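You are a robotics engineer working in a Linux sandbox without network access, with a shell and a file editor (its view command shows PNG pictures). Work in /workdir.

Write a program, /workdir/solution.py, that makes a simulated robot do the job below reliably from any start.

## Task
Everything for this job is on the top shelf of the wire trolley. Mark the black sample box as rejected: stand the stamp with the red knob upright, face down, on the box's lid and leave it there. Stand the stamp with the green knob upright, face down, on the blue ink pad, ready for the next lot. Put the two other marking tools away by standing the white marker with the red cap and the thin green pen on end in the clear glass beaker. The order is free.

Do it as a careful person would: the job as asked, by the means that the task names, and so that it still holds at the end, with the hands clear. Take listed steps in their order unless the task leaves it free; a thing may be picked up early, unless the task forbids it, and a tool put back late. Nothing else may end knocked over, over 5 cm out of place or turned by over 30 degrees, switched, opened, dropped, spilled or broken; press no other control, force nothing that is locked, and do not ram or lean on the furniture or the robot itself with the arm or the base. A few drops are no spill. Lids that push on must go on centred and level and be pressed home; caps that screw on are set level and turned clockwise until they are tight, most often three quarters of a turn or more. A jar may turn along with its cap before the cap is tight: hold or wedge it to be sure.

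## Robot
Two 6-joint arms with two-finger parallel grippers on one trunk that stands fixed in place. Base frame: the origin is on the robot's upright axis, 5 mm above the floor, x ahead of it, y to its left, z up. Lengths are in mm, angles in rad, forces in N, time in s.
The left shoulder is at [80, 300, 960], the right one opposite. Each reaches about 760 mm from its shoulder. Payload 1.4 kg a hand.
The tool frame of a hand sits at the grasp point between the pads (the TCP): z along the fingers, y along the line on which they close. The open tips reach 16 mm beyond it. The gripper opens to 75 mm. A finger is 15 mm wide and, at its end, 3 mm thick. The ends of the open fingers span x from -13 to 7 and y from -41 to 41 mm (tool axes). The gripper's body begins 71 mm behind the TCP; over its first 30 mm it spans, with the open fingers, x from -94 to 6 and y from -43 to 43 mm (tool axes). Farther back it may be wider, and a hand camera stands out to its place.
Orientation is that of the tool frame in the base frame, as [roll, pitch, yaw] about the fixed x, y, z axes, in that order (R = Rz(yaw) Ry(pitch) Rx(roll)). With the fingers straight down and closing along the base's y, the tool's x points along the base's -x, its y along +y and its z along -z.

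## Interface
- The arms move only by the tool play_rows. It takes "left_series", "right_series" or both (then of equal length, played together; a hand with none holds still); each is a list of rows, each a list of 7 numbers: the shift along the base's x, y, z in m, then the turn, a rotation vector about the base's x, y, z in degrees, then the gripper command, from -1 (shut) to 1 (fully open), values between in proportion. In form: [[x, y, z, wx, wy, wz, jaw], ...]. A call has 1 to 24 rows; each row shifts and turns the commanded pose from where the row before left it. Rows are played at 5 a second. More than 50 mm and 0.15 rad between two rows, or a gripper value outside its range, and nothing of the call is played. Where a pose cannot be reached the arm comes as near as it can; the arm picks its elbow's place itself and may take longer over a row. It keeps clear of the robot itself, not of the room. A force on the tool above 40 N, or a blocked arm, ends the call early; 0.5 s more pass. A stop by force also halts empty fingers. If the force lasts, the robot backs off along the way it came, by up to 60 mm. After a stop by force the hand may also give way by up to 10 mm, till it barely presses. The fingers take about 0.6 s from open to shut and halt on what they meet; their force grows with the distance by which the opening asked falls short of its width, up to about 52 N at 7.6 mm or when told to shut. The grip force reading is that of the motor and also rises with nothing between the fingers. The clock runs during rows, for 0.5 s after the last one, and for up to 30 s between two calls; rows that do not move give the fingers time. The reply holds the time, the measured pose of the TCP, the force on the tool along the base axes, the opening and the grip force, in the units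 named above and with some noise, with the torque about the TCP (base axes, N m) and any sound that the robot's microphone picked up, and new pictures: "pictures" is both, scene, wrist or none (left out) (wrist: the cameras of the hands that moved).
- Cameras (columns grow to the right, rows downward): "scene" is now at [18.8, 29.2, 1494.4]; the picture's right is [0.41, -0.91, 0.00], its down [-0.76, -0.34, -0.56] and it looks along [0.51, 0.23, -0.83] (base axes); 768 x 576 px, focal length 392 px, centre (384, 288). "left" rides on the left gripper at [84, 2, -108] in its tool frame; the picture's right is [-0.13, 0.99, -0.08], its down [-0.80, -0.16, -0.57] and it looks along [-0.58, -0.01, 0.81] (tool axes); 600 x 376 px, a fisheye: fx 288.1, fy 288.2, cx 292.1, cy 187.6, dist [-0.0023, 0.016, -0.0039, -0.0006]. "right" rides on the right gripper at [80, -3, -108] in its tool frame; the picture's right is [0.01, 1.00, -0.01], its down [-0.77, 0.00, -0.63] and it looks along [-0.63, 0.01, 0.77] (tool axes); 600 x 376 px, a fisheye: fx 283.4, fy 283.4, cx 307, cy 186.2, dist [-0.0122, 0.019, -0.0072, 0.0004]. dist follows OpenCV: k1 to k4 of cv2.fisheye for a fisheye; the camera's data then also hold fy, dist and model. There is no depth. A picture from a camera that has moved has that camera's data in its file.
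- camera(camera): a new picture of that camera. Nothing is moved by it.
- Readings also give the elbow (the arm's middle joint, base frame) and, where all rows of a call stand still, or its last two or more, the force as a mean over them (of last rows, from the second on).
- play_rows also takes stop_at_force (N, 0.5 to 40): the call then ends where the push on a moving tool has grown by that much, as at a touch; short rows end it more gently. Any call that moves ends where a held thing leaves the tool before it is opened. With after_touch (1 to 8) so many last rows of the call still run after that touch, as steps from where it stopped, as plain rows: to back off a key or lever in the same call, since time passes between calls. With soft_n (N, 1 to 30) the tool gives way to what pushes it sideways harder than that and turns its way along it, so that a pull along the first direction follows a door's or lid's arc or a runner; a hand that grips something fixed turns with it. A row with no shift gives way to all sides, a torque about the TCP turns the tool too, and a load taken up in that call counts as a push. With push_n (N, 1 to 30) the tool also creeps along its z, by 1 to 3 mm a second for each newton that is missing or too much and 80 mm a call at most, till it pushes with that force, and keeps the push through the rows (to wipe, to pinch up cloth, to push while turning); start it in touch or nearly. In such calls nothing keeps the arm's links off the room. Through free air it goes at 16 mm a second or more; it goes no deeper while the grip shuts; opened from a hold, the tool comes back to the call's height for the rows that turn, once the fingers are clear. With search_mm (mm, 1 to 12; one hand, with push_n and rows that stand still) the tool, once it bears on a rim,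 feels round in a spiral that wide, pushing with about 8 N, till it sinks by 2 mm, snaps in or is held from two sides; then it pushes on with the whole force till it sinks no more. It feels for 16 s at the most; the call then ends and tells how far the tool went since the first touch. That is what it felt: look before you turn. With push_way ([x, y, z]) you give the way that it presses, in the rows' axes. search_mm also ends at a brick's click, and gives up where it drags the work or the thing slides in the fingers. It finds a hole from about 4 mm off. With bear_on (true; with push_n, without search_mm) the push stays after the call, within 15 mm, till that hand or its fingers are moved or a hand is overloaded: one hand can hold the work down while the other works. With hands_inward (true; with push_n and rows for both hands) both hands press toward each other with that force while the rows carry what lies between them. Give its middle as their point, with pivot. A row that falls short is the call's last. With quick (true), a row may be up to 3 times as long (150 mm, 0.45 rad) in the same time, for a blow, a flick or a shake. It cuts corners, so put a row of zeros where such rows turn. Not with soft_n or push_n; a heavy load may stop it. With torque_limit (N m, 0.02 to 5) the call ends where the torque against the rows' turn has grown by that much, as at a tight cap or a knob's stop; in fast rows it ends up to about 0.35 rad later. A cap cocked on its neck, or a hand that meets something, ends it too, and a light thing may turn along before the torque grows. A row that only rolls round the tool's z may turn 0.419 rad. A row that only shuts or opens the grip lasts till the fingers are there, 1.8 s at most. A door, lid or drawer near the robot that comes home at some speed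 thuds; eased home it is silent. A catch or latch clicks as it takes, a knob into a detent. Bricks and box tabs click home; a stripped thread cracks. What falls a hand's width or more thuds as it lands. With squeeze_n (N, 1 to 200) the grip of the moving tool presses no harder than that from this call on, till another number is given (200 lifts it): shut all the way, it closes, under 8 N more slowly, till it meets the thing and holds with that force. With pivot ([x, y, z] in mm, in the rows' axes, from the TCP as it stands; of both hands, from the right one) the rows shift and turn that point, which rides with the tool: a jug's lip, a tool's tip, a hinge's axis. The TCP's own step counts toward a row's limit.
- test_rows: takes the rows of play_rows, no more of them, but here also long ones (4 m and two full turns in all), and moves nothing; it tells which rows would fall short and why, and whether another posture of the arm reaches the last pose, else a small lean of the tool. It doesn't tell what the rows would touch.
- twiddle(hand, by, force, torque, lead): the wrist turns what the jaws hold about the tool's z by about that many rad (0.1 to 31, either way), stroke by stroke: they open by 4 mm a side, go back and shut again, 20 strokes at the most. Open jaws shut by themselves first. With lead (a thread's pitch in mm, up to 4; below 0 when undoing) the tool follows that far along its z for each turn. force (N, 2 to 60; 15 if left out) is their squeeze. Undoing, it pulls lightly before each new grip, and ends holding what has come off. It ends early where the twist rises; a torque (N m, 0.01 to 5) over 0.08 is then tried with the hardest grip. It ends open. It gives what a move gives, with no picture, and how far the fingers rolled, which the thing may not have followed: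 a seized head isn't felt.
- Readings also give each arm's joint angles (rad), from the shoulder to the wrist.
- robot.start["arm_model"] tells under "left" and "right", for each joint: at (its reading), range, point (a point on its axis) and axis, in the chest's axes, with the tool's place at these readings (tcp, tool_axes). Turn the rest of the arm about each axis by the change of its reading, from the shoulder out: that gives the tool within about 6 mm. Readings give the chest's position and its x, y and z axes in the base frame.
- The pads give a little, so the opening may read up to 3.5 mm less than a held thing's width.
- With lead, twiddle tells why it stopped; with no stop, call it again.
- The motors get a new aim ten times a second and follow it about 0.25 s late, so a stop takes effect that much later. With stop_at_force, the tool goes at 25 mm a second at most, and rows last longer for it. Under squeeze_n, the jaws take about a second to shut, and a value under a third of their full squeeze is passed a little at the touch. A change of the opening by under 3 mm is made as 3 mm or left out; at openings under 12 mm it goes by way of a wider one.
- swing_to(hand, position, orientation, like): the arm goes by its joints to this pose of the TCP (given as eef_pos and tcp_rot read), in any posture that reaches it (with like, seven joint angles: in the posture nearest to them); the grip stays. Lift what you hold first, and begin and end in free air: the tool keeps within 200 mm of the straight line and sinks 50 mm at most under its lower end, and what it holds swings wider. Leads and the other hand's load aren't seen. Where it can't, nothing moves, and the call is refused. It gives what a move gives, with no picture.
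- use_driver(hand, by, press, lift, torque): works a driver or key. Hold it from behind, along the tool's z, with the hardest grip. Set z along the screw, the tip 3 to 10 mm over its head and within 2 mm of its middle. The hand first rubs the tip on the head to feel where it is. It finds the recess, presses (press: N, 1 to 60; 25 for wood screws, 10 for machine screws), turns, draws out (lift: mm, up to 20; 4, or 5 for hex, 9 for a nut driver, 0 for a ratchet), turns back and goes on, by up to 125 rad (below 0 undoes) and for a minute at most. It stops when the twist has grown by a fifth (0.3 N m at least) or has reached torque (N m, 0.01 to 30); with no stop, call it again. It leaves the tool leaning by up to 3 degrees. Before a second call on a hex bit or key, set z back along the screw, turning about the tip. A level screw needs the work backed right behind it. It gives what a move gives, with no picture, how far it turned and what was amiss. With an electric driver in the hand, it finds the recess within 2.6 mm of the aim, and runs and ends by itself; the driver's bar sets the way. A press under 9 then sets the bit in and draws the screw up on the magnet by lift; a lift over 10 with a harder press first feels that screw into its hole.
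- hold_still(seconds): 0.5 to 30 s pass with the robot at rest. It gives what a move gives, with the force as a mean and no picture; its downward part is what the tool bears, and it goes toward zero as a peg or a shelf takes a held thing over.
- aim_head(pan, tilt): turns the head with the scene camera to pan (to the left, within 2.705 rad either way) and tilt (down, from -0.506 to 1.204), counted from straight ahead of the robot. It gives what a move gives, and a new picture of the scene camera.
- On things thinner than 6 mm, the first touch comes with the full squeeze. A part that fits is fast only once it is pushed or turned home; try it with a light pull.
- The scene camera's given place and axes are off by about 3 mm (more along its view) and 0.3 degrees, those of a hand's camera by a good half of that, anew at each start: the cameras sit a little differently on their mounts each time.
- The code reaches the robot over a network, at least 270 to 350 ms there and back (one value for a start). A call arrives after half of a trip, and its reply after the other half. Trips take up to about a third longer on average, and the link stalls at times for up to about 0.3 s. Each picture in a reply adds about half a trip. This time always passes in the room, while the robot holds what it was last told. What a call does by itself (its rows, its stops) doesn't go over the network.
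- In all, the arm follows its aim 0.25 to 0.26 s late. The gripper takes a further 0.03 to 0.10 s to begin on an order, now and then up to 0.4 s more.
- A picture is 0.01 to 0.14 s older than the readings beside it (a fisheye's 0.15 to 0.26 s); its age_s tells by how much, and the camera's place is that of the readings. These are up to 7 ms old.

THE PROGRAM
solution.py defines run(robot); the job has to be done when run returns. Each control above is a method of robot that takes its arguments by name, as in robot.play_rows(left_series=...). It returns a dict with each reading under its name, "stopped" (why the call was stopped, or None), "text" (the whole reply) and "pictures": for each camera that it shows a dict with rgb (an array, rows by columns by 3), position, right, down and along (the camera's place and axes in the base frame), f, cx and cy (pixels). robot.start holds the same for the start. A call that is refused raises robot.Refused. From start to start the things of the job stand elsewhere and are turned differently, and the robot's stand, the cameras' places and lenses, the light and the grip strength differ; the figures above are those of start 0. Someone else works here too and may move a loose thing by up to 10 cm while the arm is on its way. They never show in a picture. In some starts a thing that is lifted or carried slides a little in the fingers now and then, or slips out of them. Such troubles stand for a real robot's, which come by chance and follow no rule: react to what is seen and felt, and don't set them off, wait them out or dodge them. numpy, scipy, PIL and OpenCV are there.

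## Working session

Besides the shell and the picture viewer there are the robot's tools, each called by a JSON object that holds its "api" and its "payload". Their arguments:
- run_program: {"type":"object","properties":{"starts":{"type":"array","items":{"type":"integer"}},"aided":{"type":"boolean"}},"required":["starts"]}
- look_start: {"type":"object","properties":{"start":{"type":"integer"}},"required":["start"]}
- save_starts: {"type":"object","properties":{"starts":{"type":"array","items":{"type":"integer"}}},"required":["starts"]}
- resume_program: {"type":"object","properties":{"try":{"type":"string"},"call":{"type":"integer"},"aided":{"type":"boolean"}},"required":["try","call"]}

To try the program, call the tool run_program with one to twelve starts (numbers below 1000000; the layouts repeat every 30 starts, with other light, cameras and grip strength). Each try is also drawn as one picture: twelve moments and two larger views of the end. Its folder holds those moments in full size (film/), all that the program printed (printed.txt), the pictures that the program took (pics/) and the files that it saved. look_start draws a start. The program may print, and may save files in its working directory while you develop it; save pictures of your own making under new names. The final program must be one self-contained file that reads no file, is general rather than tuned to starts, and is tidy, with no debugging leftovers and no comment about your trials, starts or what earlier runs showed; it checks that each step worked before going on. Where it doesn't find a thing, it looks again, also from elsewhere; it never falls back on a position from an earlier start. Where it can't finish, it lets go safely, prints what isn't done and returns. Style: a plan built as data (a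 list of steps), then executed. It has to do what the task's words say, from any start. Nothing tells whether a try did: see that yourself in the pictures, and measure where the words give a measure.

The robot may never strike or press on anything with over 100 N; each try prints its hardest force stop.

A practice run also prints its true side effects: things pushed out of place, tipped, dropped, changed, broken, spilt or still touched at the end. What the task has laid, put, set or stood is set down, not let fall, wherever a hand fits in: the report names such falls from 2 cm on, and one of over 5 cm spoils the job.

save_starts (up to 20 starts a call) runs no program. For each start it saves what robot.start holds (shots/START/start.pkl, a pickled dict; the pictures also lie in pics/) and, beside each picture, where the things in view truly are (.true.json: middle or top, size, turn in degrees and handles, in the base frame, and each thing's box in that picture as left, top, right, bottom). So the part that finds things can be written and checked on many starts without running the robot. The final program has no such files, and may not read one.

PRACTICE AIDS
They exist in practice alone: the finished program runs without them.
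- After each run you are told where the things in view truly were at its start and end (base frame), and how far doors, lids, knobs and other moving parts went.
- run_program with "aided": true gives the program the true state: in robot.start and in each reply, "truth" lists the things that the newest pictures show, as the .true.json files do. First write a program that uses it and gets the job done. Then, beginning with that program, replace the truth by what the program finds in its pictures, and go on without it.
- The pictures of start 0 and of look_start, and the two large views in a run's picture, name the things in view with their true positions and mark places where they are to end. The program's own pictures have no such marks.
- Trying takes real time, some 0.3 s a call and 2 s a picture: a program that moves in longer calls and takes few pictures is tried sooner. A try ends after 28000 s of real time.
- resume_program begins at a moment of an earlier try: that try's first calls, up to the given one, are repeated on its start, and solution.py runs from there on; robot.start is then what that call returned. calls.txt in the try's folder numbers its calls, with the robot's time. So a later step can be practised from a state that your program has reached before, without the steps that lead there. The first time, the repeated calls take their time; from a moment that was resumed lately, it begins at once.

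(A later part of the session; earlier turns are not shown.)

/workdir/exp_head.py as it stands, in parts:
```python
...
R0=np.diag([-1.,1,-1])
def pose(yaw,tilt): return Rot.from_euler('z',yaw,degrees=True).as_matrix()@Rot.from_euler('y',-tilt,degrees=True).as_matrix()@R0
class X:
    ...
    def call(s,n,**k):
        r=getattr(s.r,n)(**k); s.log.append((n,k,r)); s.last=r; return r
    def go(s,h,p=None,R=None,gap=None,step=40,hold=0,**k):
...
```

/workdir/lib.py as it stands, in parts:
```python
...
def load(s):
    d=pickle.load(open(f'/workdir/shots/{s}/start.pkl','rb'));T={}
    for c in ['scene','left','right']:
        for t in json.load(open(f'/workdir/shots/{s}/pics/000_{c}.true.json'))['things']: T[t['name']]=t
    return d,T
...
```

```bash
cd /workdir; ls runs/003_start0 runs/003_start0/pics | head -40 | tr '\n' ' '; grep -E '^[0-9]+ [lr] ' runs/003_start0/printed.txt | cut -c1-130; cat > mont.py <<'E'
import sys,cv2,numpy as np,glob
def mont(ims,cols,out='/workdir/v/m1.png',sc=1):
    h=max(i.shape[0] for i in ims);w=max(i.shape[1] for i in ims)
    ims=[np.pad(i,((0,h-i.shape[0]),(0,w-i.shape[1]),(0,0))) for i in ims]
    while len(ims)%cols: ims.append(ims[0]*0)
    m=np.vstack([np.hstack(ims[i:i+cols]) for i in range(0,len(ims),cols)])
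    cv2.imwrite(out,cv2.resize(m,None,fx=sc,fy=sc,interpolation=cv2.INTER_AREA if sc<1 else cv2.INTER_CUBIC))
if __name__=='__main__':
    ims=[]
    for f in sys.argv[3:]:
        i=cv2.imread(f);cv2.putText(i,f.split('/')[-1][:-4],(4,16),0,.6,(0,255,255),2);ims.append(i)
    mont(ims,int(sys.argv[1]),sc=float(sys.argv[2]))
E
python3 mont.py 3 1 $(ls runs/003_start0/pics/*left.png | tail -12)
```

```text
runs/003_start0: calls.txt film film.png log.pkl pics printed.txt solution.py  runs/003_start0/pics: 000_left.json 000_left.png 000_right.json 000_right.png 000_scene.json 000_scene.png 003_scene.json 003_scene.png 004_left.json 004_left.png 005_left.json 005_left.png 007_left.json 007_left.png 008_left.json 008_left.png 009_scene.json 009_scene.png 010_left.json 010_left.png 011_left.json 011_left.png 012_left.json 012_left.png 014_left.json 014_left.png 015_left.json 015_left.png 016_left.json 016_left.png 1 l 1.7 [260. 360. 980.] err [ 2.1 -1.2 -1.7] [ 0.  -0.2  0.1] F [3.5, 0.5, 1.0] 75.0 None
2 r 4.4 [ 260. -360.  980.] err [-1.1 -0.2 -1.4] [ 0.  -0.2  0. ] F [-2.1, 1.6, -1.6] 75.0 None
4 l 9.3 [483. 162. 834.] err [-3.1  1.9  1.7] [-0.2  0.4 -0.1] F [-4.4, 2.0, 0.4] 75.0 None
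5 l 11.3 [516. 153. 762.] err [-2.   0.8  3.1] [-0.2  0.1  0. ] F [-8.2, 2.8, 2.6] 75.0 None
6 l 13.2 [541. 147. 707.] err [-2.3 -0.7  3.8] [-0.2  0.1 -0. ] F [-3.8, 1.1, 2.4] 75.0 None
7 l 14.9 [553. 143. 680.] err [-2.2 -0.7  3.6] [-0.2  0.1  0.1] F [-5.0, 1.5, 1.9] 75.0 None
9 l 17.6 [516. 153. 762.] err [ 0.4 -0.5 -5.5] [-0.3  0.1 -0.1] F [2.6, -1.0, -1.5] 75.0 None
10 l 19.7 [527. 270. 748.] err [-3.7 -1.2 -3.6] [-0.1  0.6 -0.2] F [-1.3, -0.1, -0.8] 75.0 None
11 l 21.6 [557. 270. 684.] err [-0.5 -1.9  5.7] [-0.2 -0.3 -0.1] F [-4.4, 0.0, 2.3] 75.0 None
12 l 23.5 [527. 270. 748.] err [ 0.3 -0.9 -4. ] [-0.2  0.  -0.2] F [4.2, -0.6, -2.2] 75.0 None
13 l 25.5 [431. 305. 758.] err [-1.1 -0.1 -4.4] [0.1 0.6 0.1] F [1.7, -1.1, -1.9] 75.0 None
14 l 28.0 [444. 137. 739.] err [1.3 0.3 3.6] [ 0.  -0.7 -0.1] F [-5.3, 1.5, 2.3] 75.0 None
15 l 29.9 [444. 137. 659.] err [-1.1  1.   2.6] [ 0.2 -0.1 -0. ] F [-4.0, 1.9, 1.5] 75.0 None
16 l 32.2 [444. 137. 789.] err [-4.1  2.4 -8.8] [ 0.6  0.9 -0.1] F [-0.5, 0.0, -1.8] 75.0 None
17 l 35.1 [260. 360. 980.] err [-1.4  0.1 -4.1] [0.3 0.8 0.2] F [-0.7, 0.2, -2.1] 75.0 None
18 r 38.4 [449. -59. 835.] err [-1.2 -1.   1.9] [ 0.4 -0.1 -0.3] F [-5.1, -3.4, 0.7] 75.0 None
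19 r 40.5 [499. -29. 755.] err [-0.2 -0.7  4.4] [ 0.3 -0.1 -0.2] F [-3.5, -3.3, 0.7] 75.0 None
20 r 42.4 [529.  -9. 715.] err [2.1 1.1 7.3] [ 0.4 -0.5 -0.1] F [-0.7, -1.3, 2.1] 75.0 None
21 r 44.9 [489. -34. 735.] err [-2.1 -1.9 -9.1] [-0.3  0.9 -0.1] F [2.3, 1.2, -3.6] 75.0 None
23 r 48.8 [422.  13. 735.] err [ 2.5 -1.5  4.2] [ 0.2 -0.8  0.1] F [-4.3, -4.6, 0.3] 75.0 None
24 r 50.8 [442.  13. 645.] err [1.3 0.7 4.5] [ 0.1 -0.8 -0.2] F [-6.0, -4.1, 2.1] 75.0 None
25 r 53.4 [ 340. -150.  625.] err [-2.5 -3.2 -4.6] [-0.6  0.6 -0.4] F [1.9, 1.6, -3.0] 20.0 None
26 r 56.1 [ 340. -150.  580.] err [ 1.6 -1.2 15.4] [-0.3  0.  -0.1] F [2.3, 1.4, 0.9] 19.8 stopped in row 8 (right hand): the forc
27 r 58.0 [ 342. -151.  595.] err [-0.1  0.5  0.2] [-0.3 -0.1 -0. ] F [2.7, 1.0, 0.4] 19.8 None
28 r 59.5 [ 342. -151.  635.] err [-1.6 -0.7 -4.7] [-0.3  0.1 -0.1] F [2.0, 1.5, -2.0] 20.0 None
29 r 61.1 [ 348. -150.  625.] err [1.6 1.8 2.2] [ 0.1 -0.7 -0.2] F [-1.9, -0.1, 2.1] 20.0 None
30 r 64.2 [ 348. -150.  580.] err [-2.3  0.5 15.3] [-0.4  0.6 -0.1] F [2.0, 0.8, 0.8] 19.8 stopped in row 9 (right hand): the forc
31 r 66.1 [ 346. -150.  595.] err [0. 0. 0.] [-0.4  0.6 -0.1] F [2.4, -0.2, 0.1] 19.8 None
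32 r 67.5 [ 346. -150.  635.] err [-0.6 -0.7 -4.1] [-0.2  0.4 -0.1] F [2.0, 0.5, -2.8] 20.0 None
33 r 69.1 [ 356. -150.  625.] err [4.5 2.6 3.8] [ 0.3 -0.9 -0.2] F [-2.7, -0.1, 2.7] 20.0 None
34 r 72.2 [ 356. -150.  580.] err [ 1.   1.3 15.2] [-0.2  0.4 -0.3] F [0.4, 0.0, 1.4] 20.0 stopped in row 9 (right hand): the forc
35 r 74.1 [ 357. -149.  595.] err [0.3 0.  0. ] [-0.1  0.3 -0.3] F [2.2, 2.0, -0.5] 20.0 None
36 r 75.6 [ 357. -149.  635.] err [-2.  -1.1 -4.9] [-0.2  0.4 -0.2] F [3.4, 1.5, -3.6] 20.0 None
37 r 77.7 [ 300. -200.  850.] err [ 0.  -0.3 -3.2] [-0.1  0.2 -0.2] F [4.5, 2.2, -0.8] 20.0 None
```

View /workdir/v/m1.png

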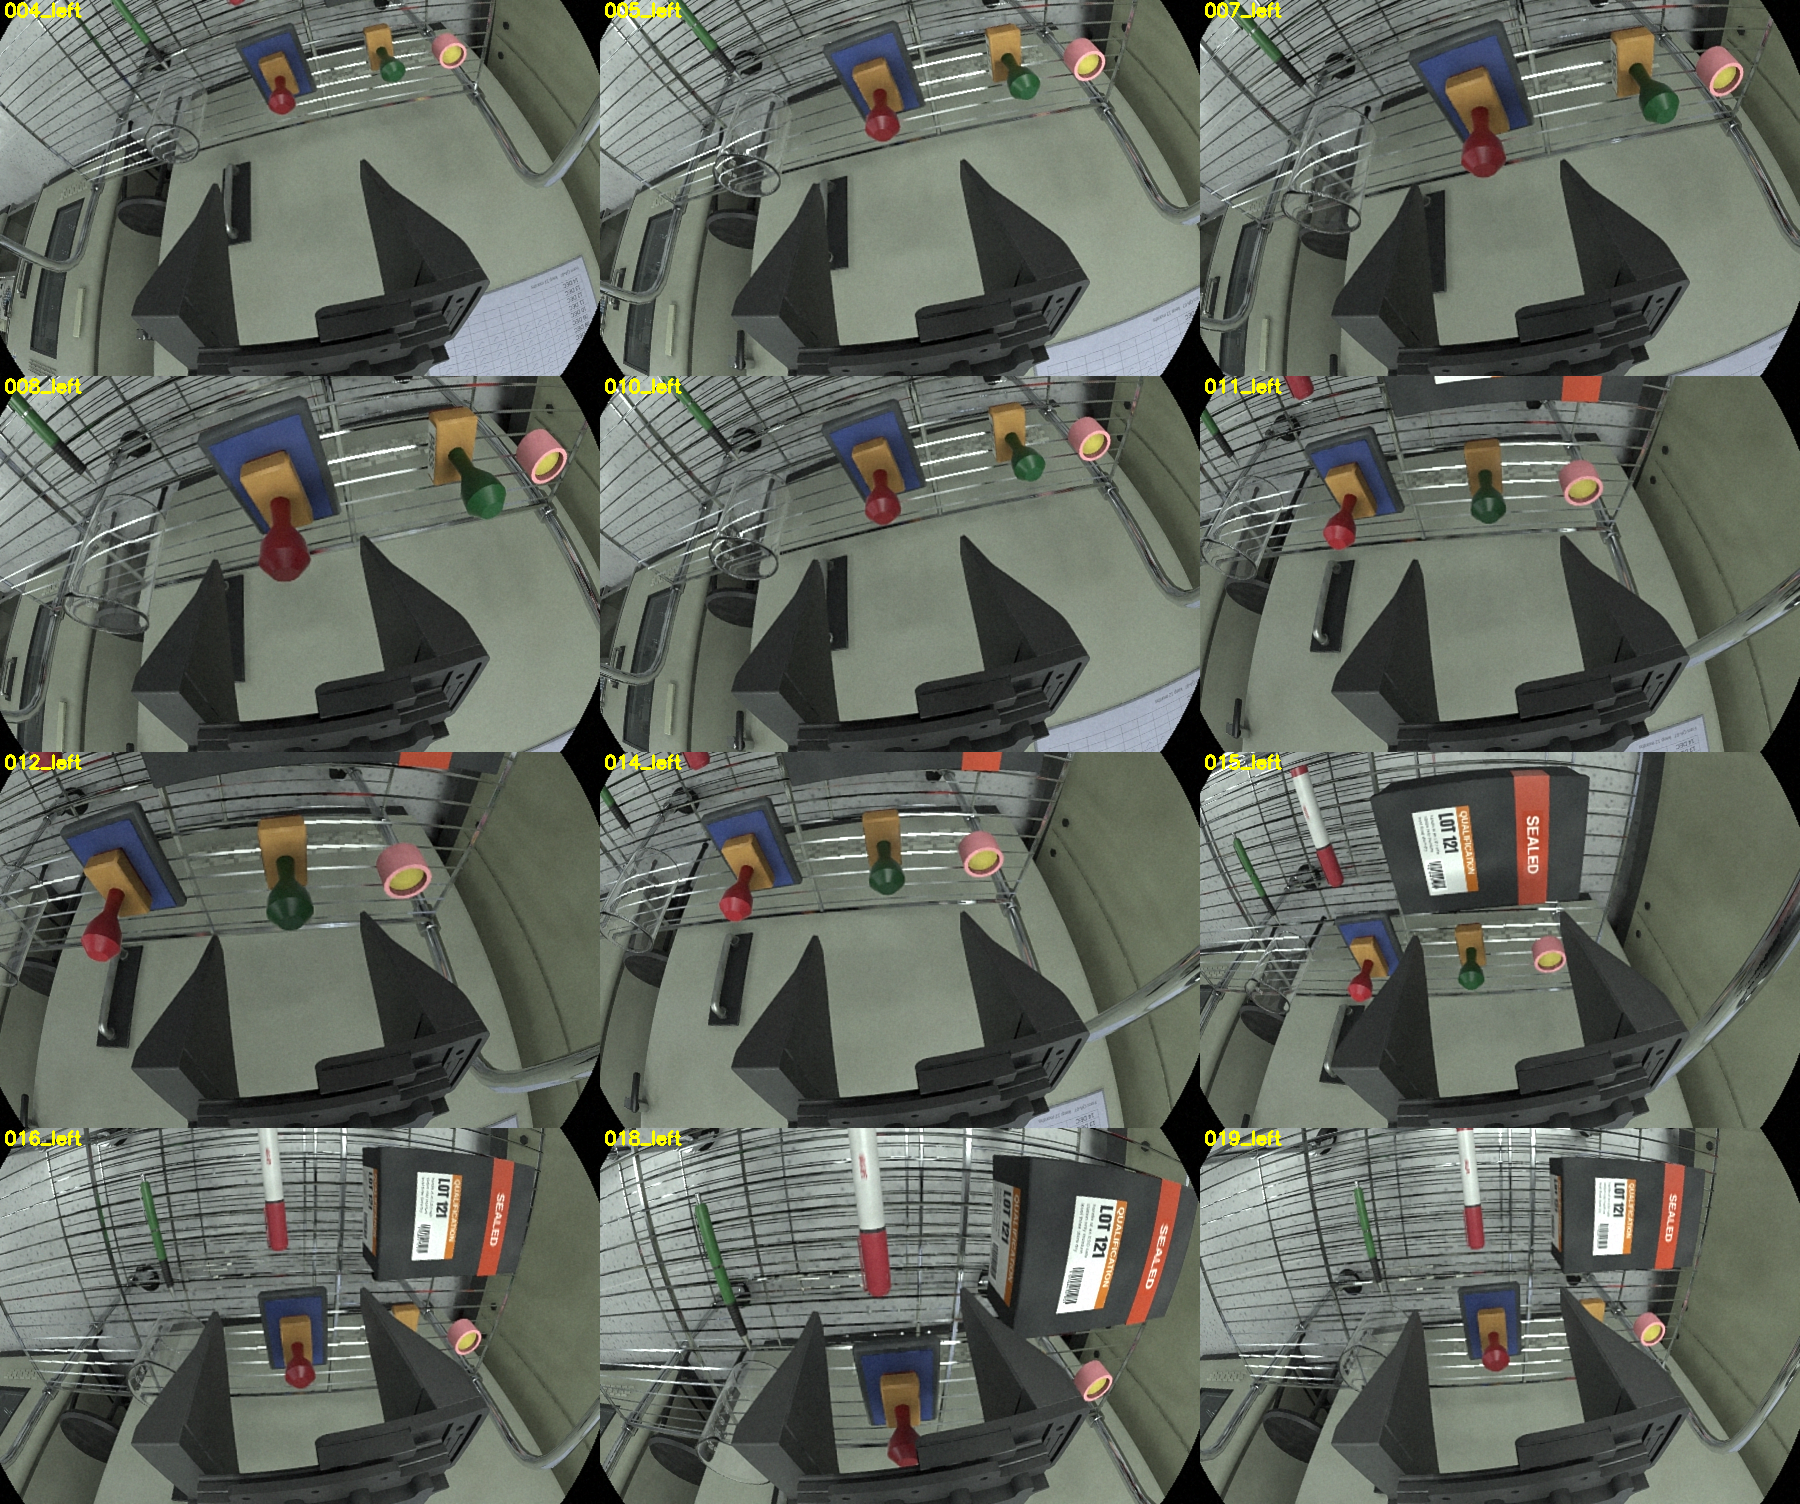

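```bash
cd /workdir; python3 mont.py 3 1 $(ls runs/003_start0/pics/*right.png | tail -n +2| head -9); python3 - <<'E'
import cv2,glob
from mont import mont
fs=sorted(glob.glob('runs/003_start0/pics/*scene.png'))[1:]
mont([cv2.imread(f)[130:400,200:500] for f in fs],3,'v/m2.png',2)
E
```

```text
(no output)
```

View /workdir/v/m1.png

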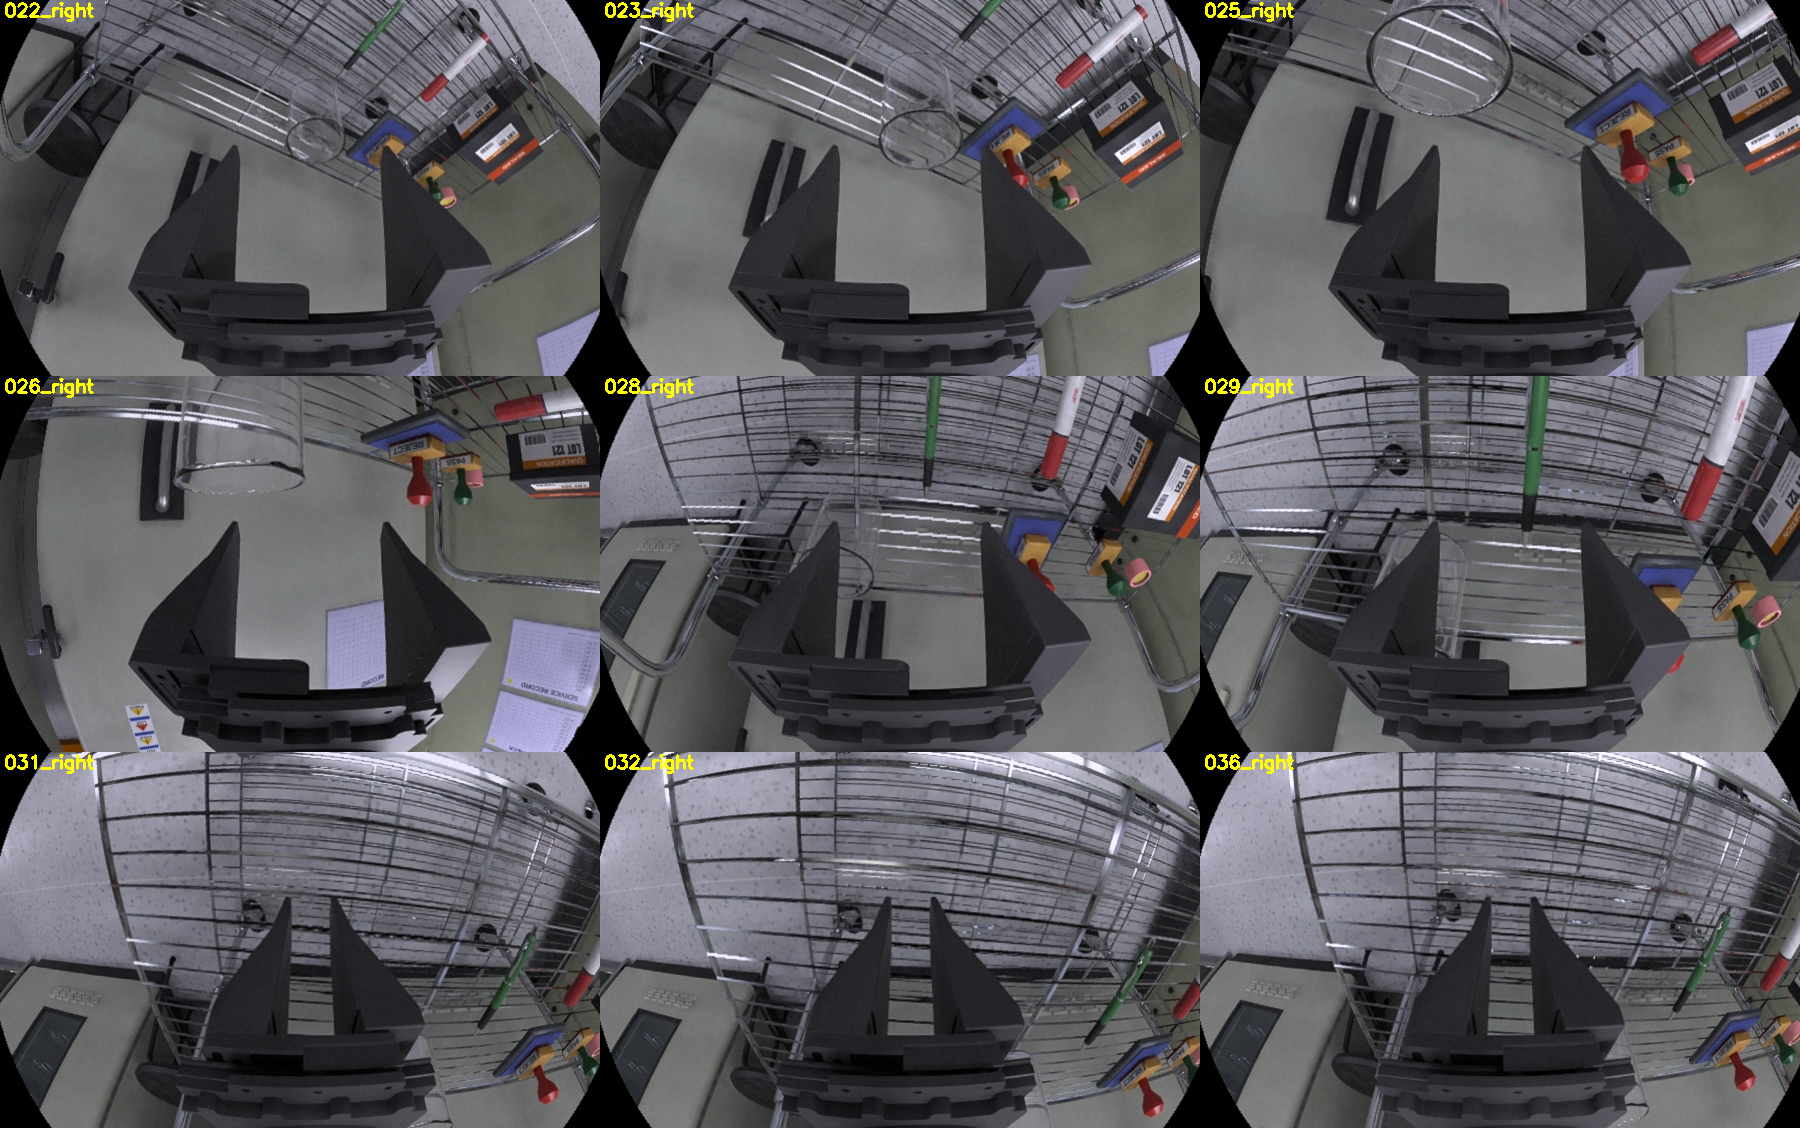

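View /workdir/v/m2.png

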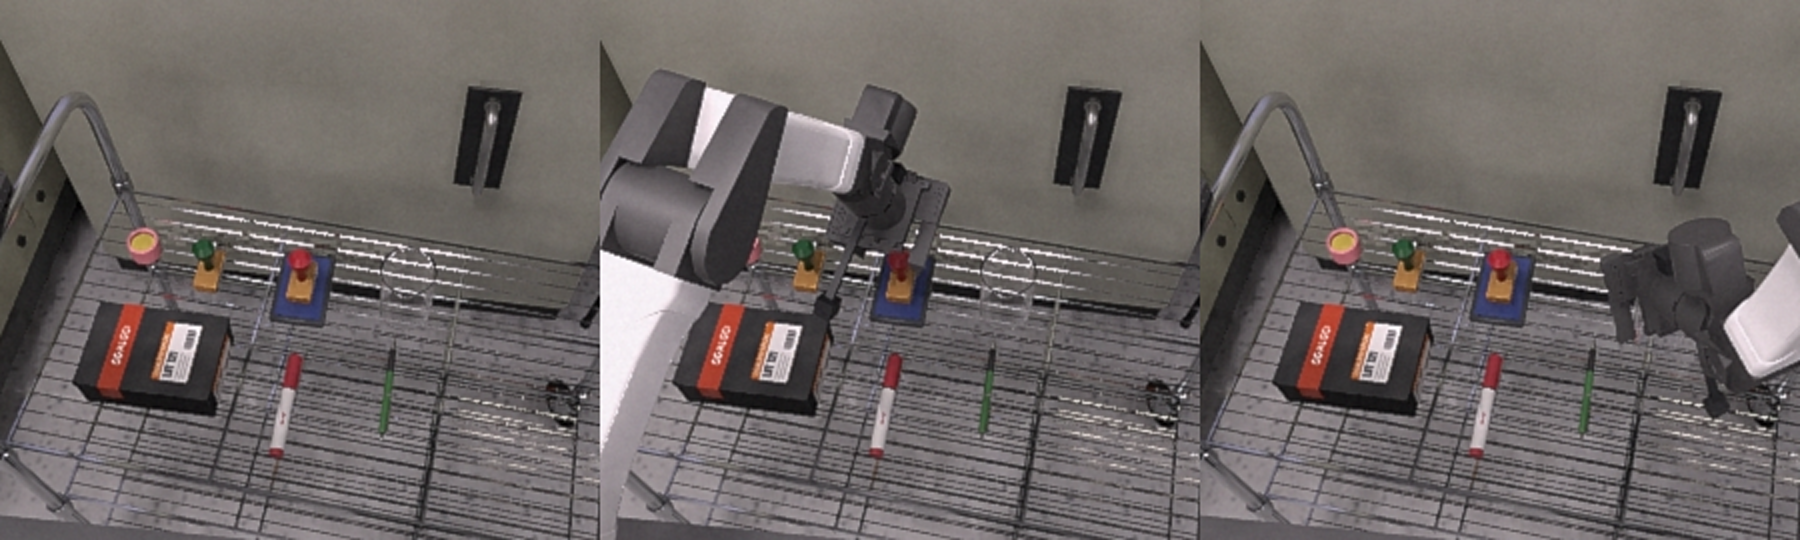

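```bash
cd /workdir; cat exp_head.py - > solution.py <<'E'
def body(x):
    def C(n):
        t=x.last.get('truth') or []
        t=t['things'] if isinstance(t,dict) else t
        x.T.update({a['name']:a for a in t}); return np.array(x.T[n]['centre'])
    print(x.r.start['truth'])
    z0=x.T['pen']['foot_top_z'][0]
    P=dict(pictures='wrist',hold=2)
    # hand seen by the other hand
    x.go('left',[330,230,900],pose(0,0),gap=20); x.go('right',[330,-20,980],pose(90,50),**P)
    x.go('left',[380,200,930],pose(-60,0),gap=20); x.call('camera',camera='right')
    x.go('left',[380,200,930],pose(60,0),gap=75,hold=3); x.call('camera',camera='right')
    x.go('right',[260,-360,980],R0)
    k=C('reject stamp')+[0,0,24]; R=pose(6,15)
    for d in (100,30): x.go('left',k-R[:,2]*d,R,**P)
    k=C('reject stamp')+[0,0,24]
    x.go('left',k-R[:,2]*30,R,**P)
    x.go('left',k-[0,0,4],R,**P)
    x.go('left',gap=0,**P); print(C('reject stamp'),x.T['reject stamp'],x.last['left_gripper_force'])
    x.go('left',k+[0,0,90],**P); print(C('reject stamp'),x.T['reject stamp'])
    x.go('left',k+[-60,0,180],**P)
    x.go('right',k+[-60,-90,200],pose(90,53),**P)
    x.go('right',[260,-360,980],R0)
    b=C('sample box');b[2]=x.T['sample box']['foot_top_z'][1]+61
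    x.go('left',b+[0,0,30],**P)
    x.go('left',b-[0,0,20],step=5,stop_at_force=8,pictures='wrist');print(C('reject stamp'),x.T['reject stamp'])
    x.p['left']=np.array(x.last['left_eef_pos'])
    x.go('left',gap=60,**P);print(C('reject stamp'),x.T['reject stamp'])
    x.go('left',x.p['left']+[0,0,80],**P)
    x.go('left',[260,360,980],R0)
    for n,L in (('pen',48),('marker pen',50)):
        u=np.array([np.cos(.105),np.sin(.105),0]);R=pose(6,-10)
        x.go('right',C(n)+u*L+[0,0,150],pose(6,0),gap=36,**P)
        x.go('right',C(n)+u*L+[0,0,70],pose(6,0),**P)
        x.go('right',C(n)+u*L+[0,0,40],pose(6,0),**P)
        x.go('right',C(n)+u*L+[0,0,-5],step=5,stop_at_force=8,pictures='wrist')
        x.p['right']=np.array(x.last['right_eef_pos'])
        x.go('right',gap=0,**P)
        x.go('right',x.p['right']+[0,0,200],**P)
        b=C('lab beaker');b[2]=z0
        x.go('right',b+[-60,-30,240],pose(25,65),**P);print(C(n),x.T[n])
        x.call('camera',camera='scene');print(C(n),x.T[n])
        x.go('right',[400,-200-60*(n=='pen'),z0+150],pose(6,0),**P)
        x.go('right',x.p['right']-[0,0,110])
        x.go('right',x.p['right']-[0,0,40],step=5,stop_at_force=8,pictures='wrist')
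        x.p['right']=np.array(x.last['right_eef_pos'])
        x.go('right',gap=36,**P);print(C(n),x.T[n])
        x.go('right',x.p['right']+[0,0,150],**P);print(C(n),x.T[n])
E
```

```text
(no output)
```

{"api": "run_program", "payload": {"starts": [7], "aided": true}}

```text
start 7: the program ran to its end; ended at 110 s after 47 calls; force stops 0; side effects: the hand isn't clear of reject stamp; picture: runs/004_start7/film.png
truly, at the start (base frame, mm): reject stamp middle [452.0, 65.0, 628.0], turned 6.0 degrees; sample box middle [294.0, 208.0, 604.0], turned 6.0 degrees; pass stamp middle [445.0, 195.0, 614.0], turned 6.0 degrees; ink pad middle [452.0, 65.0, 584.0], turned 6.0 degrees; marker pen middle [283.0, 37.0, 586.0], turned 6.0 degrees; lab beaker middle [457.0, -75.0, 625.0], turned 6.0 degrees; pen middle [339.0, -80.0, 582.0], turned 6.0 degrees; filled resin mould middle [460.0, 296.0, 590.0], turned 6.0 degrees
truly, at the end (base frame, mm): reject stamp middle [298.0, 207.0, 668.0], turned 3.0 degrees; sample box middle [295.0, 208.0, 604.0], turned 6.0 degrees; pass stamp middle [446.0, 195.0, 614.0], turned 6.0 degrees; ink pad middle [452.0, 65.0, 584.0], turned 6.0 degrees; marker pen middle [284.0, 36.0, 586.0], turned 1.0 degrees; lab beaker middle [496.0, -68.0, 625.0], turned 6.0 degrees; pen middle [339.0, -81.0, 582.0], turned 6.0 degrees; filled resin mould middle [460.0, 296.0, 590.0], turned 6.0 degrees; wire trolley middle [376.0, -19.0, 447.0], turned 3.0 degrees
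.5] [ 2.5 -0.4  0.9] F [1.5, 1.3, 1.8] 35.8 None
[339. -81. 582.] {'name': 'pen', 'centre': [339.0, -81.0, 582.0], 'size': [142.0, 12.0, 10.0], 'yaw': 6.0, 'tilt': 0, 'foot_top_z': [577.0, 587.0]}
34 r 80.4 [ 397. -260.  743.] err [ 1.7  1.9 -1.8] [ 1.4 -0.7  0.7] F [2.8, 0.9, -2.2] 35.8 None
[339. -81. 582.] {'name': 'pen', 'centre': [339.0, -81.0, 582.0], 'size': [142.0, 12.0, 10.0], 'yaw': 6.0, 'tilt': 0, 'foot_top_z': [577.0, 587.0]}
35 r 83.4 [333.  42. 736.] err [ 2.7 -1.   4.9] [ 1.6 -1.2  1. ] F [-4.5, -4.3, 1.3] 35.8 None
36 r 85.2 [333.  42. 656.] err [ 1.7 -0.2  3.9] [ 1.2 -0.8  0.9] F [-4.2, -4.2, 1.9] 35.8 None
37 r 86.9 [333.  42. 626.] err [-0.4 -2.5  2.1] [ 0.9 -0.5  0.8] F [-2.5, -3.5, 2.3] 35.8 None
38 r 89.3 [333.  42. 581.] err [ 0.1  7.8 33.2] [2.6 0.1 1. ] F [1.2, 2.2, -0.5] 35.8 stopped in row 7 (right hand): the force on the tool changed by as much as was asked; the commanded pose now lies on the row's line, as far along as the tool got
39 r 91.1 [333.  50. 614.] err [-0.8  1.3  1.7] [2.9 0.3 1.1] F [2.3, 2.1, -0.5] 0.0 None
40 r 93.6 [333.  50. 814.] err [-2.7 -4.5 -8.1] [1.8 0.5 1.2] F [0.3, -1.9, -2.3] 0.0 None
41 r 97.0 [436. -98. 817.] err [ 2.1 -0.9  2.8] [ 0.2 -0.7  2.1] F [1.0, 1.3, 1.9] 0.0 None
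[284.  36. 586.] {'name': 'marker pen', 'centre': [284.0, 36.0, 586.0], 'size': [135.0, 20.0, 18.0], 'yaw': 1.0, 'tilt': 18, 'foot_top_z': [574.0, 598.0]}
[284.  36. 586.] {'name': 'marker pen', 'centre': [284.0, 36.0, 586.0], 'size': [135.0, 20.0, 18.0], 'yaw': 1.0, 'tilt': 18, 'foot_top_z': [574.0, 598.0]}
43 r 101.0 [ 400. -200.  727.] err [ 2.3 -0.4  1.8] [ 2.  -0.9  1.5] F [-4.3, -0.3, 1.6] 0.0 None
44 r 102.7 [ 400. -200.  617.] err [ 1.1 -1.5  5.2] [ 1.9 -0.5  1.3] F [-3.6, -0.2, 2.9] 0.0 None
45 r 105.3 [ 400. -200.  577.] err [ 0.1 -1.2 16.2] [1.7 0.4 1.4] F [0.7, 1.1, 0.6] 0.0 stopped in row 8 (right hand): the force on the tool changed by as much as was asked; the commanded pose now lies on the row's line, as far along as the tool got
46 r 107.1 [ 400. -201.  593.] err [0.2 6.5 1. ] [3.9 0.4 1. ] F [3.2, 1.7, 0.0] 35.8 None
[284.  36. 586.] {'name': 'marker pen', 'centre': [284.0, 36.0, 586.0], 'size': [135.0, 20.0, 18.0], 'yaw': 1.0, 'tilt': 18, 'foot_top_z': [574.0, 598.0]}
47 r 109.3 [ 400. -201.  743.] err [-1.1 -0.1 -4. ] [2.6 0.2 0.8] F [2.0, 0.0, -1.5] 35.8 None
[284.  36. 586.] {'name': 'marker pen', 'centre': [284.0, 36.0, 586.0], 'size': [135.0, 20.0, 18.0], 'yaw': 1.0, 'tilt': 18, 'foot_top_z': [574.0, 598.0]}
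```

```bash
cd /workdir; sed -n 2,42p runs/004_start7/printed.txt | cut -c1-150 | grep -v "^[1-5] "; python3 mont.py 4 0.75 $(ls runs/004_start7/pics/*t.png | tail -n +3| head -20)
```

```text
7 r 18.9 [ 260. -360.  980.] err [-1.7  0.2 -0.3] [ 0.2 -0.2  0.6] F [-5.0, -0.5, -3.3] 74.9 None
8 l 22.0 [426.  62. 749.] err [ 0.1 -0.7  2.6] [-0.5  0.1  0.5] F [-3.1, 1.9, 1.4] 74.9 None
9 l 23.9 [444.  64. 681.] err [-1.5 -1.8  4.3] [-0.2 -0.   0.3] F [-3.9, 1.7, 1.2] 74.9 None
10 l 25.5 [444.  64. 681.] err [-1.5 -1.8  4.4] [-0.2 -0.   0.3] F [-2.9, 1.1, 2.5] 74.9 None
11 l 27.1 [452.  65. 648.] err [-3.1  1.   2. ] [0.2 0.4 0.3] F [-4.3, 1.6, 2.1] 74.9 None
12 l 29.6 [452.  65. 648.] err [ 0.5 -1.1  2.8] [-0.1 -0.1  0.3] F [-2.6, 1.1, 0.0] 28.5 None
[453.  60. 630.] {'name': 'reject stamp', 'centre': [453.0, 60.0, 630.0], 'size': [60.0, 32.0, 74.0], 'yaw': 3.0, 'tilt': 1, 'foot_top_z': [592.0, 667
13 l 31.7 [452.  65. 742.] err [-1.2  0.9 -6.3] [0.3 0.4 0.2] F [2.1, -1.0, -1.3] 28.5 None
[451.  61. 714.] {'name': 'reject stamp', 'centre': [451.0, 61.0, 714.0], 'size': [60.0, 32.0, 74.0], 'yaw': 3.0, 'tilt': 1, 'foot_top_z': [676.0, 752
14 l 33.7 [392.  65. 832.] err [-0.9  0.5 -6.7] [-0.1  0.8 -0.1] F [4.8, -2.9, -1.5] 28.5 None
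15 r 38.1 [392. -25. 852.] err [ 0.  -3.4  2.1] [-0.3 -0.1 -0.5] F [-4.2, -2.3, 0.8] 74.9 None
16 r 42.2 [ 260. -360.  980.] err [-1.6 -1.   0. ] [0.1 0.  0.7] F [-3.9, 1.7, -2.9] 74.9 None
17 l 44.7 [294. 208. 722.] err [ 2.9 -2.3  1. ] [ 0.1 -0.1  0.3] F [-0.3, -0.7, 1.5] 28.2 None
18 l 47.6 [294. 208. 672.] err [ 0.  -0.3 14.1] [0.2 0.1 0.3] F [0.1, -1.6, -0.9] 28.2 stopped in row 10 (left hand): the force on the tool changed by
[298. 207. 668.] {'name': 'reject stamp', 'centre': [298.0, 207.0, 668.0], 'size': [60.0, 32.0, 74.0], 'yaw': 3.0, 'tilt': 0, 'foot_top_z': [631.0, 70
19 l 49.5 [294. 208. 686.] err [0.1 0.  0.1] [0.2 0.  0.3] F [0.3, -0.7, -0.2] 60.2 None
[298. 207. 668.] {'name': 'reject stamp', 'centre': [298.0, 207.0, 668.0], 'size': [60.0, 32.0, 74.0], 'yaw': 3.0, 'tilt': 0, 'foot_top_z': [631.0, 70
20 l 50.7 [294. 208. 766.] err [ -0.2  -0.4 -66.1] [0.2 0.1 0.2] F [0.7, -0.5, -5.8] 60.2 None
21 l 52.0 [260. 360. 980.] err [  33.5 -152.3 -280.1] [  1.1 -14.9   6.1] F [1.1, -0.2, -2.8] 60.2 None
22 r 55.2 [387. -75. 732.] err [ 3.7 -0.8  4.3] [ 0.8 -0.9  1. ] F [-4.2, -2.9, 1.4] 35.8 None
23 r 57.1 [387. -75. 652.] err [ 1.7 -0.9  5. ] [ 0.3 -0.1  0.9] F [-2.8, -2.1, 1.4] 35.8 None
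24 r 58.7 [387. -75. 622.] err [ 6.4  3.1 12.3] [ 0.9 -1.1  0.9] F [0.0, -1.3, 3.2] 35.8 None
25 r 60.3 [387. -75. 577.] err [ 8.1  3.8 57.1] [ 1.  -1.3  0.9] F [1.2, 1.2, 1.1] 35.8 stopped in row 2 (right hand): the force on the tool changed b
26 r 62.2 [395. -71. 634.] err [-0.1  0.   0.3] [ 1.2 -1.4  0.9] F [2.9, 0.6, -0.4] 0.0 None
27 r 64.6 [395. -71. 834.] err [-2.8 -3.9 -7.3] [ 0.5 -0.5  1. ] F [0.4, -0.5, -1.4] 0.0 None
28 r 68.1 [436. -98. 817.] err [0.2 0.2 3.1] [ 0.2 -1.3  0.7] F [0.1, 1.6, 1.4] 0.0 None
[339. -80. 582.] {'name': 'pen', 'centre': [339.0, -80.0, 582.0], 'size': [142.0, 12.0, 10.0], 'yaw': 6.0, 'tilt': 0, 'foot_top_z': [577.0, 587.0]}
[339. -80. 582.] {'name': 'pen', 'centre': [339.0, -80.0, 582.0], 'size': [142.0, 12.0, 10.0], 'yaw': 6.0, 'tilt': 0, 'foot_top_z': [577.0, 587.0]}
30 r 72.0 [ 400. -260.  727.] err [-1.5  0.3  3. ] [ 1.3 -1.6  0.8] F [-2.9, 0.8, 1.5] 0.0 None
31 r 73.6 [ 400. -260.  617.] err [-2.6 -0.1  3.8] [ 1.3 -1.5  0.8] F [-1.8, -0.6, 2.8] 0.0 None
32 r 76.2 [ 400. -260.  577.] err [-3.   0.1 15.7] [ 1.2 -0.6  0.8] F [2.0, 0.8, 0.7] 0.0 stopped in row 8 (right hand): the force on the tool changed
33 r 78.1 [ 397. -260.  593.] err [-0.4  6.7  0.5] [ 2.5 -0.4  0.9] F [1.5, 1.3, 1.8] 35.8 None
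[339. -81. 582.] {'name': 'pen', 'centre': [339.0, -81.0, 582.0], 'size': [142.0, 12.0, 10.0], 'yaw': 6.0, 'tilt': 0, 'foot_top_z': [577.0, 587.0]}
34 r 80.4 [ 397. -260.  743.] err [ 1.7  1.9 -1.8] [ 1.4 -0.7  0.7] F [2.8, 0.9, -2.2] 35.8 None
[339. -81. 582.] {'name': 'pen', 'centre': [339.0, -81.0, 582.0], 'size': [142.0, 12.0, 10.0], 'yaw': 6.0, 'tilt': 0, 'foot_top_z': [577.0, 587.0]}
35 r 83.4 [333.  42. 736.] err [ 2.7 -1.   4.9] [ 1.6 -1.2  1. ] F [-4.5, -4.3, 1.3] 35.8 None
36 r 85.2 [333.  42. 656.] err [ 1.7 -0.2  3.9] [ 1.2 -0.8  0.9] F [-4.2, -4.2, 1.9] 35.8 None
```

View /workdir/v/m1.png

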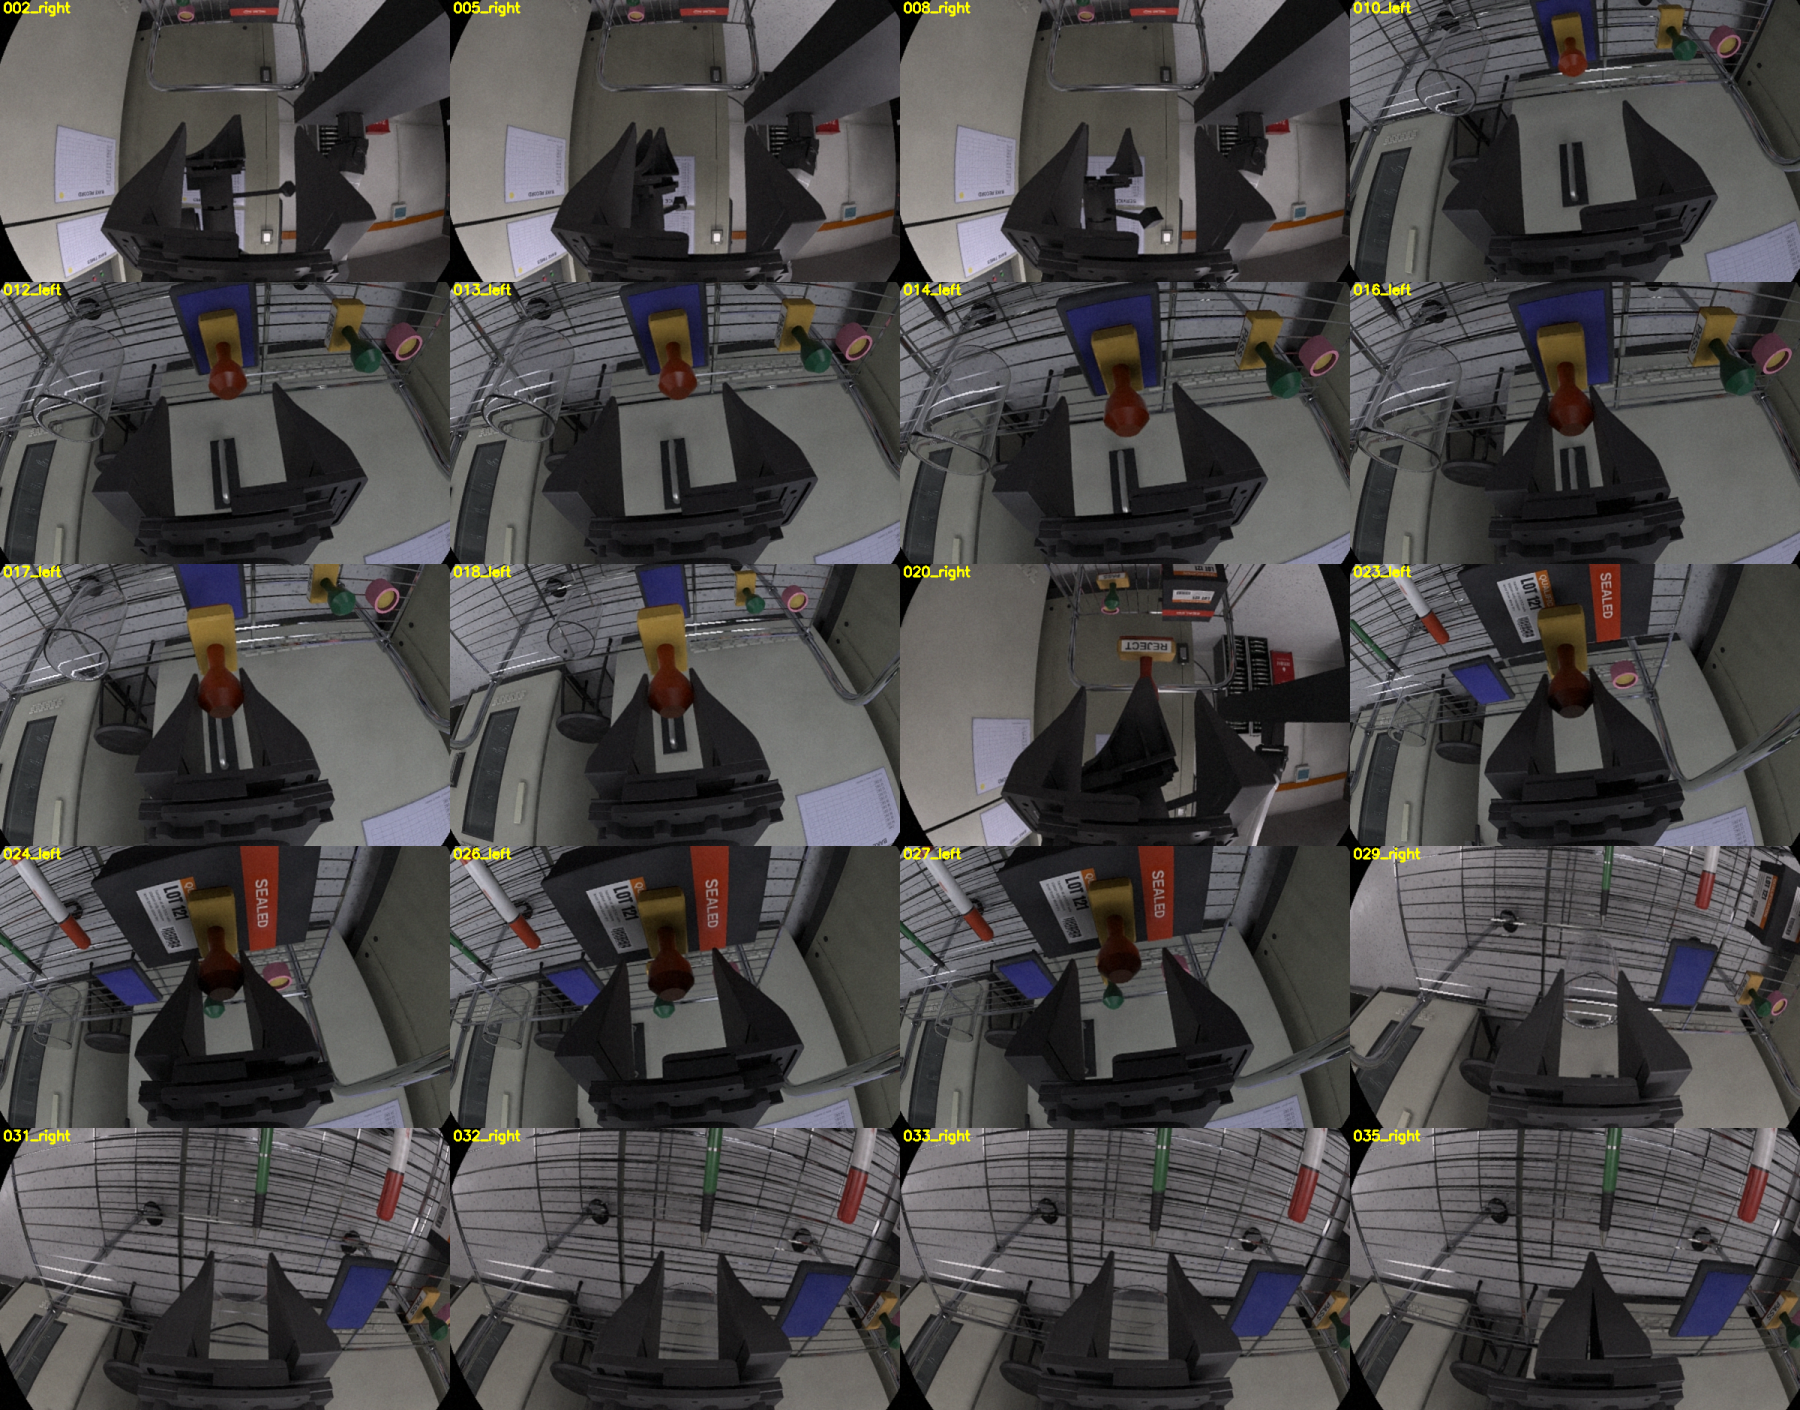

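```bash
cd /workdir; python3 - <<'E'
import pickle,cv2
from lib import *
from mont import mont
L=pickle.load(open('runs/004_start7/log.pkl','rb'))
for i in (20,21): print(L[i][2]['text'].split('head pan')[1]); 
print([k for k in L[20][2]])
print(L[12][2]['left_gripper_force'])
a=cv2.imread('runs/004_start7/pics/002_right.png')[130:310,220:420];b=cv2.imread('runs/004_start7/pics/020_right.png')[80:330,220:420]
g=lambda i:(255*(i/255.)**.55).astype('uint8')
mont([g(a),g(b),g(cv2.imread('runs/004_start7/pics/016_left.png')[0:250,200:400])],3,sc=3)
E
```

```text
, tilt: [0.021, 1.201]
, tilt: [0.021, 1.201]
['stopped', 'text', 't', 'left_eef_pos', 'left_tcp_rot', 'left_force', 'left_torque', 'left_finger_gap', 'left_gripper_force', 'left_joint angles', 'left_elbow', 'left hand out of reach, approached as far as the arm can', 'right_eef_pos', 'right_tcp_rot', 'right_force', 'right_torque', 'right_finger_gap', 'right_gripper_force', 'right_joint angles', 'right_elbow', "left joints allow a turn about the tool's z of", 'chest position', 'chest axes', 'head pan, tilt', 'truth', 'pictures']
58.3
```

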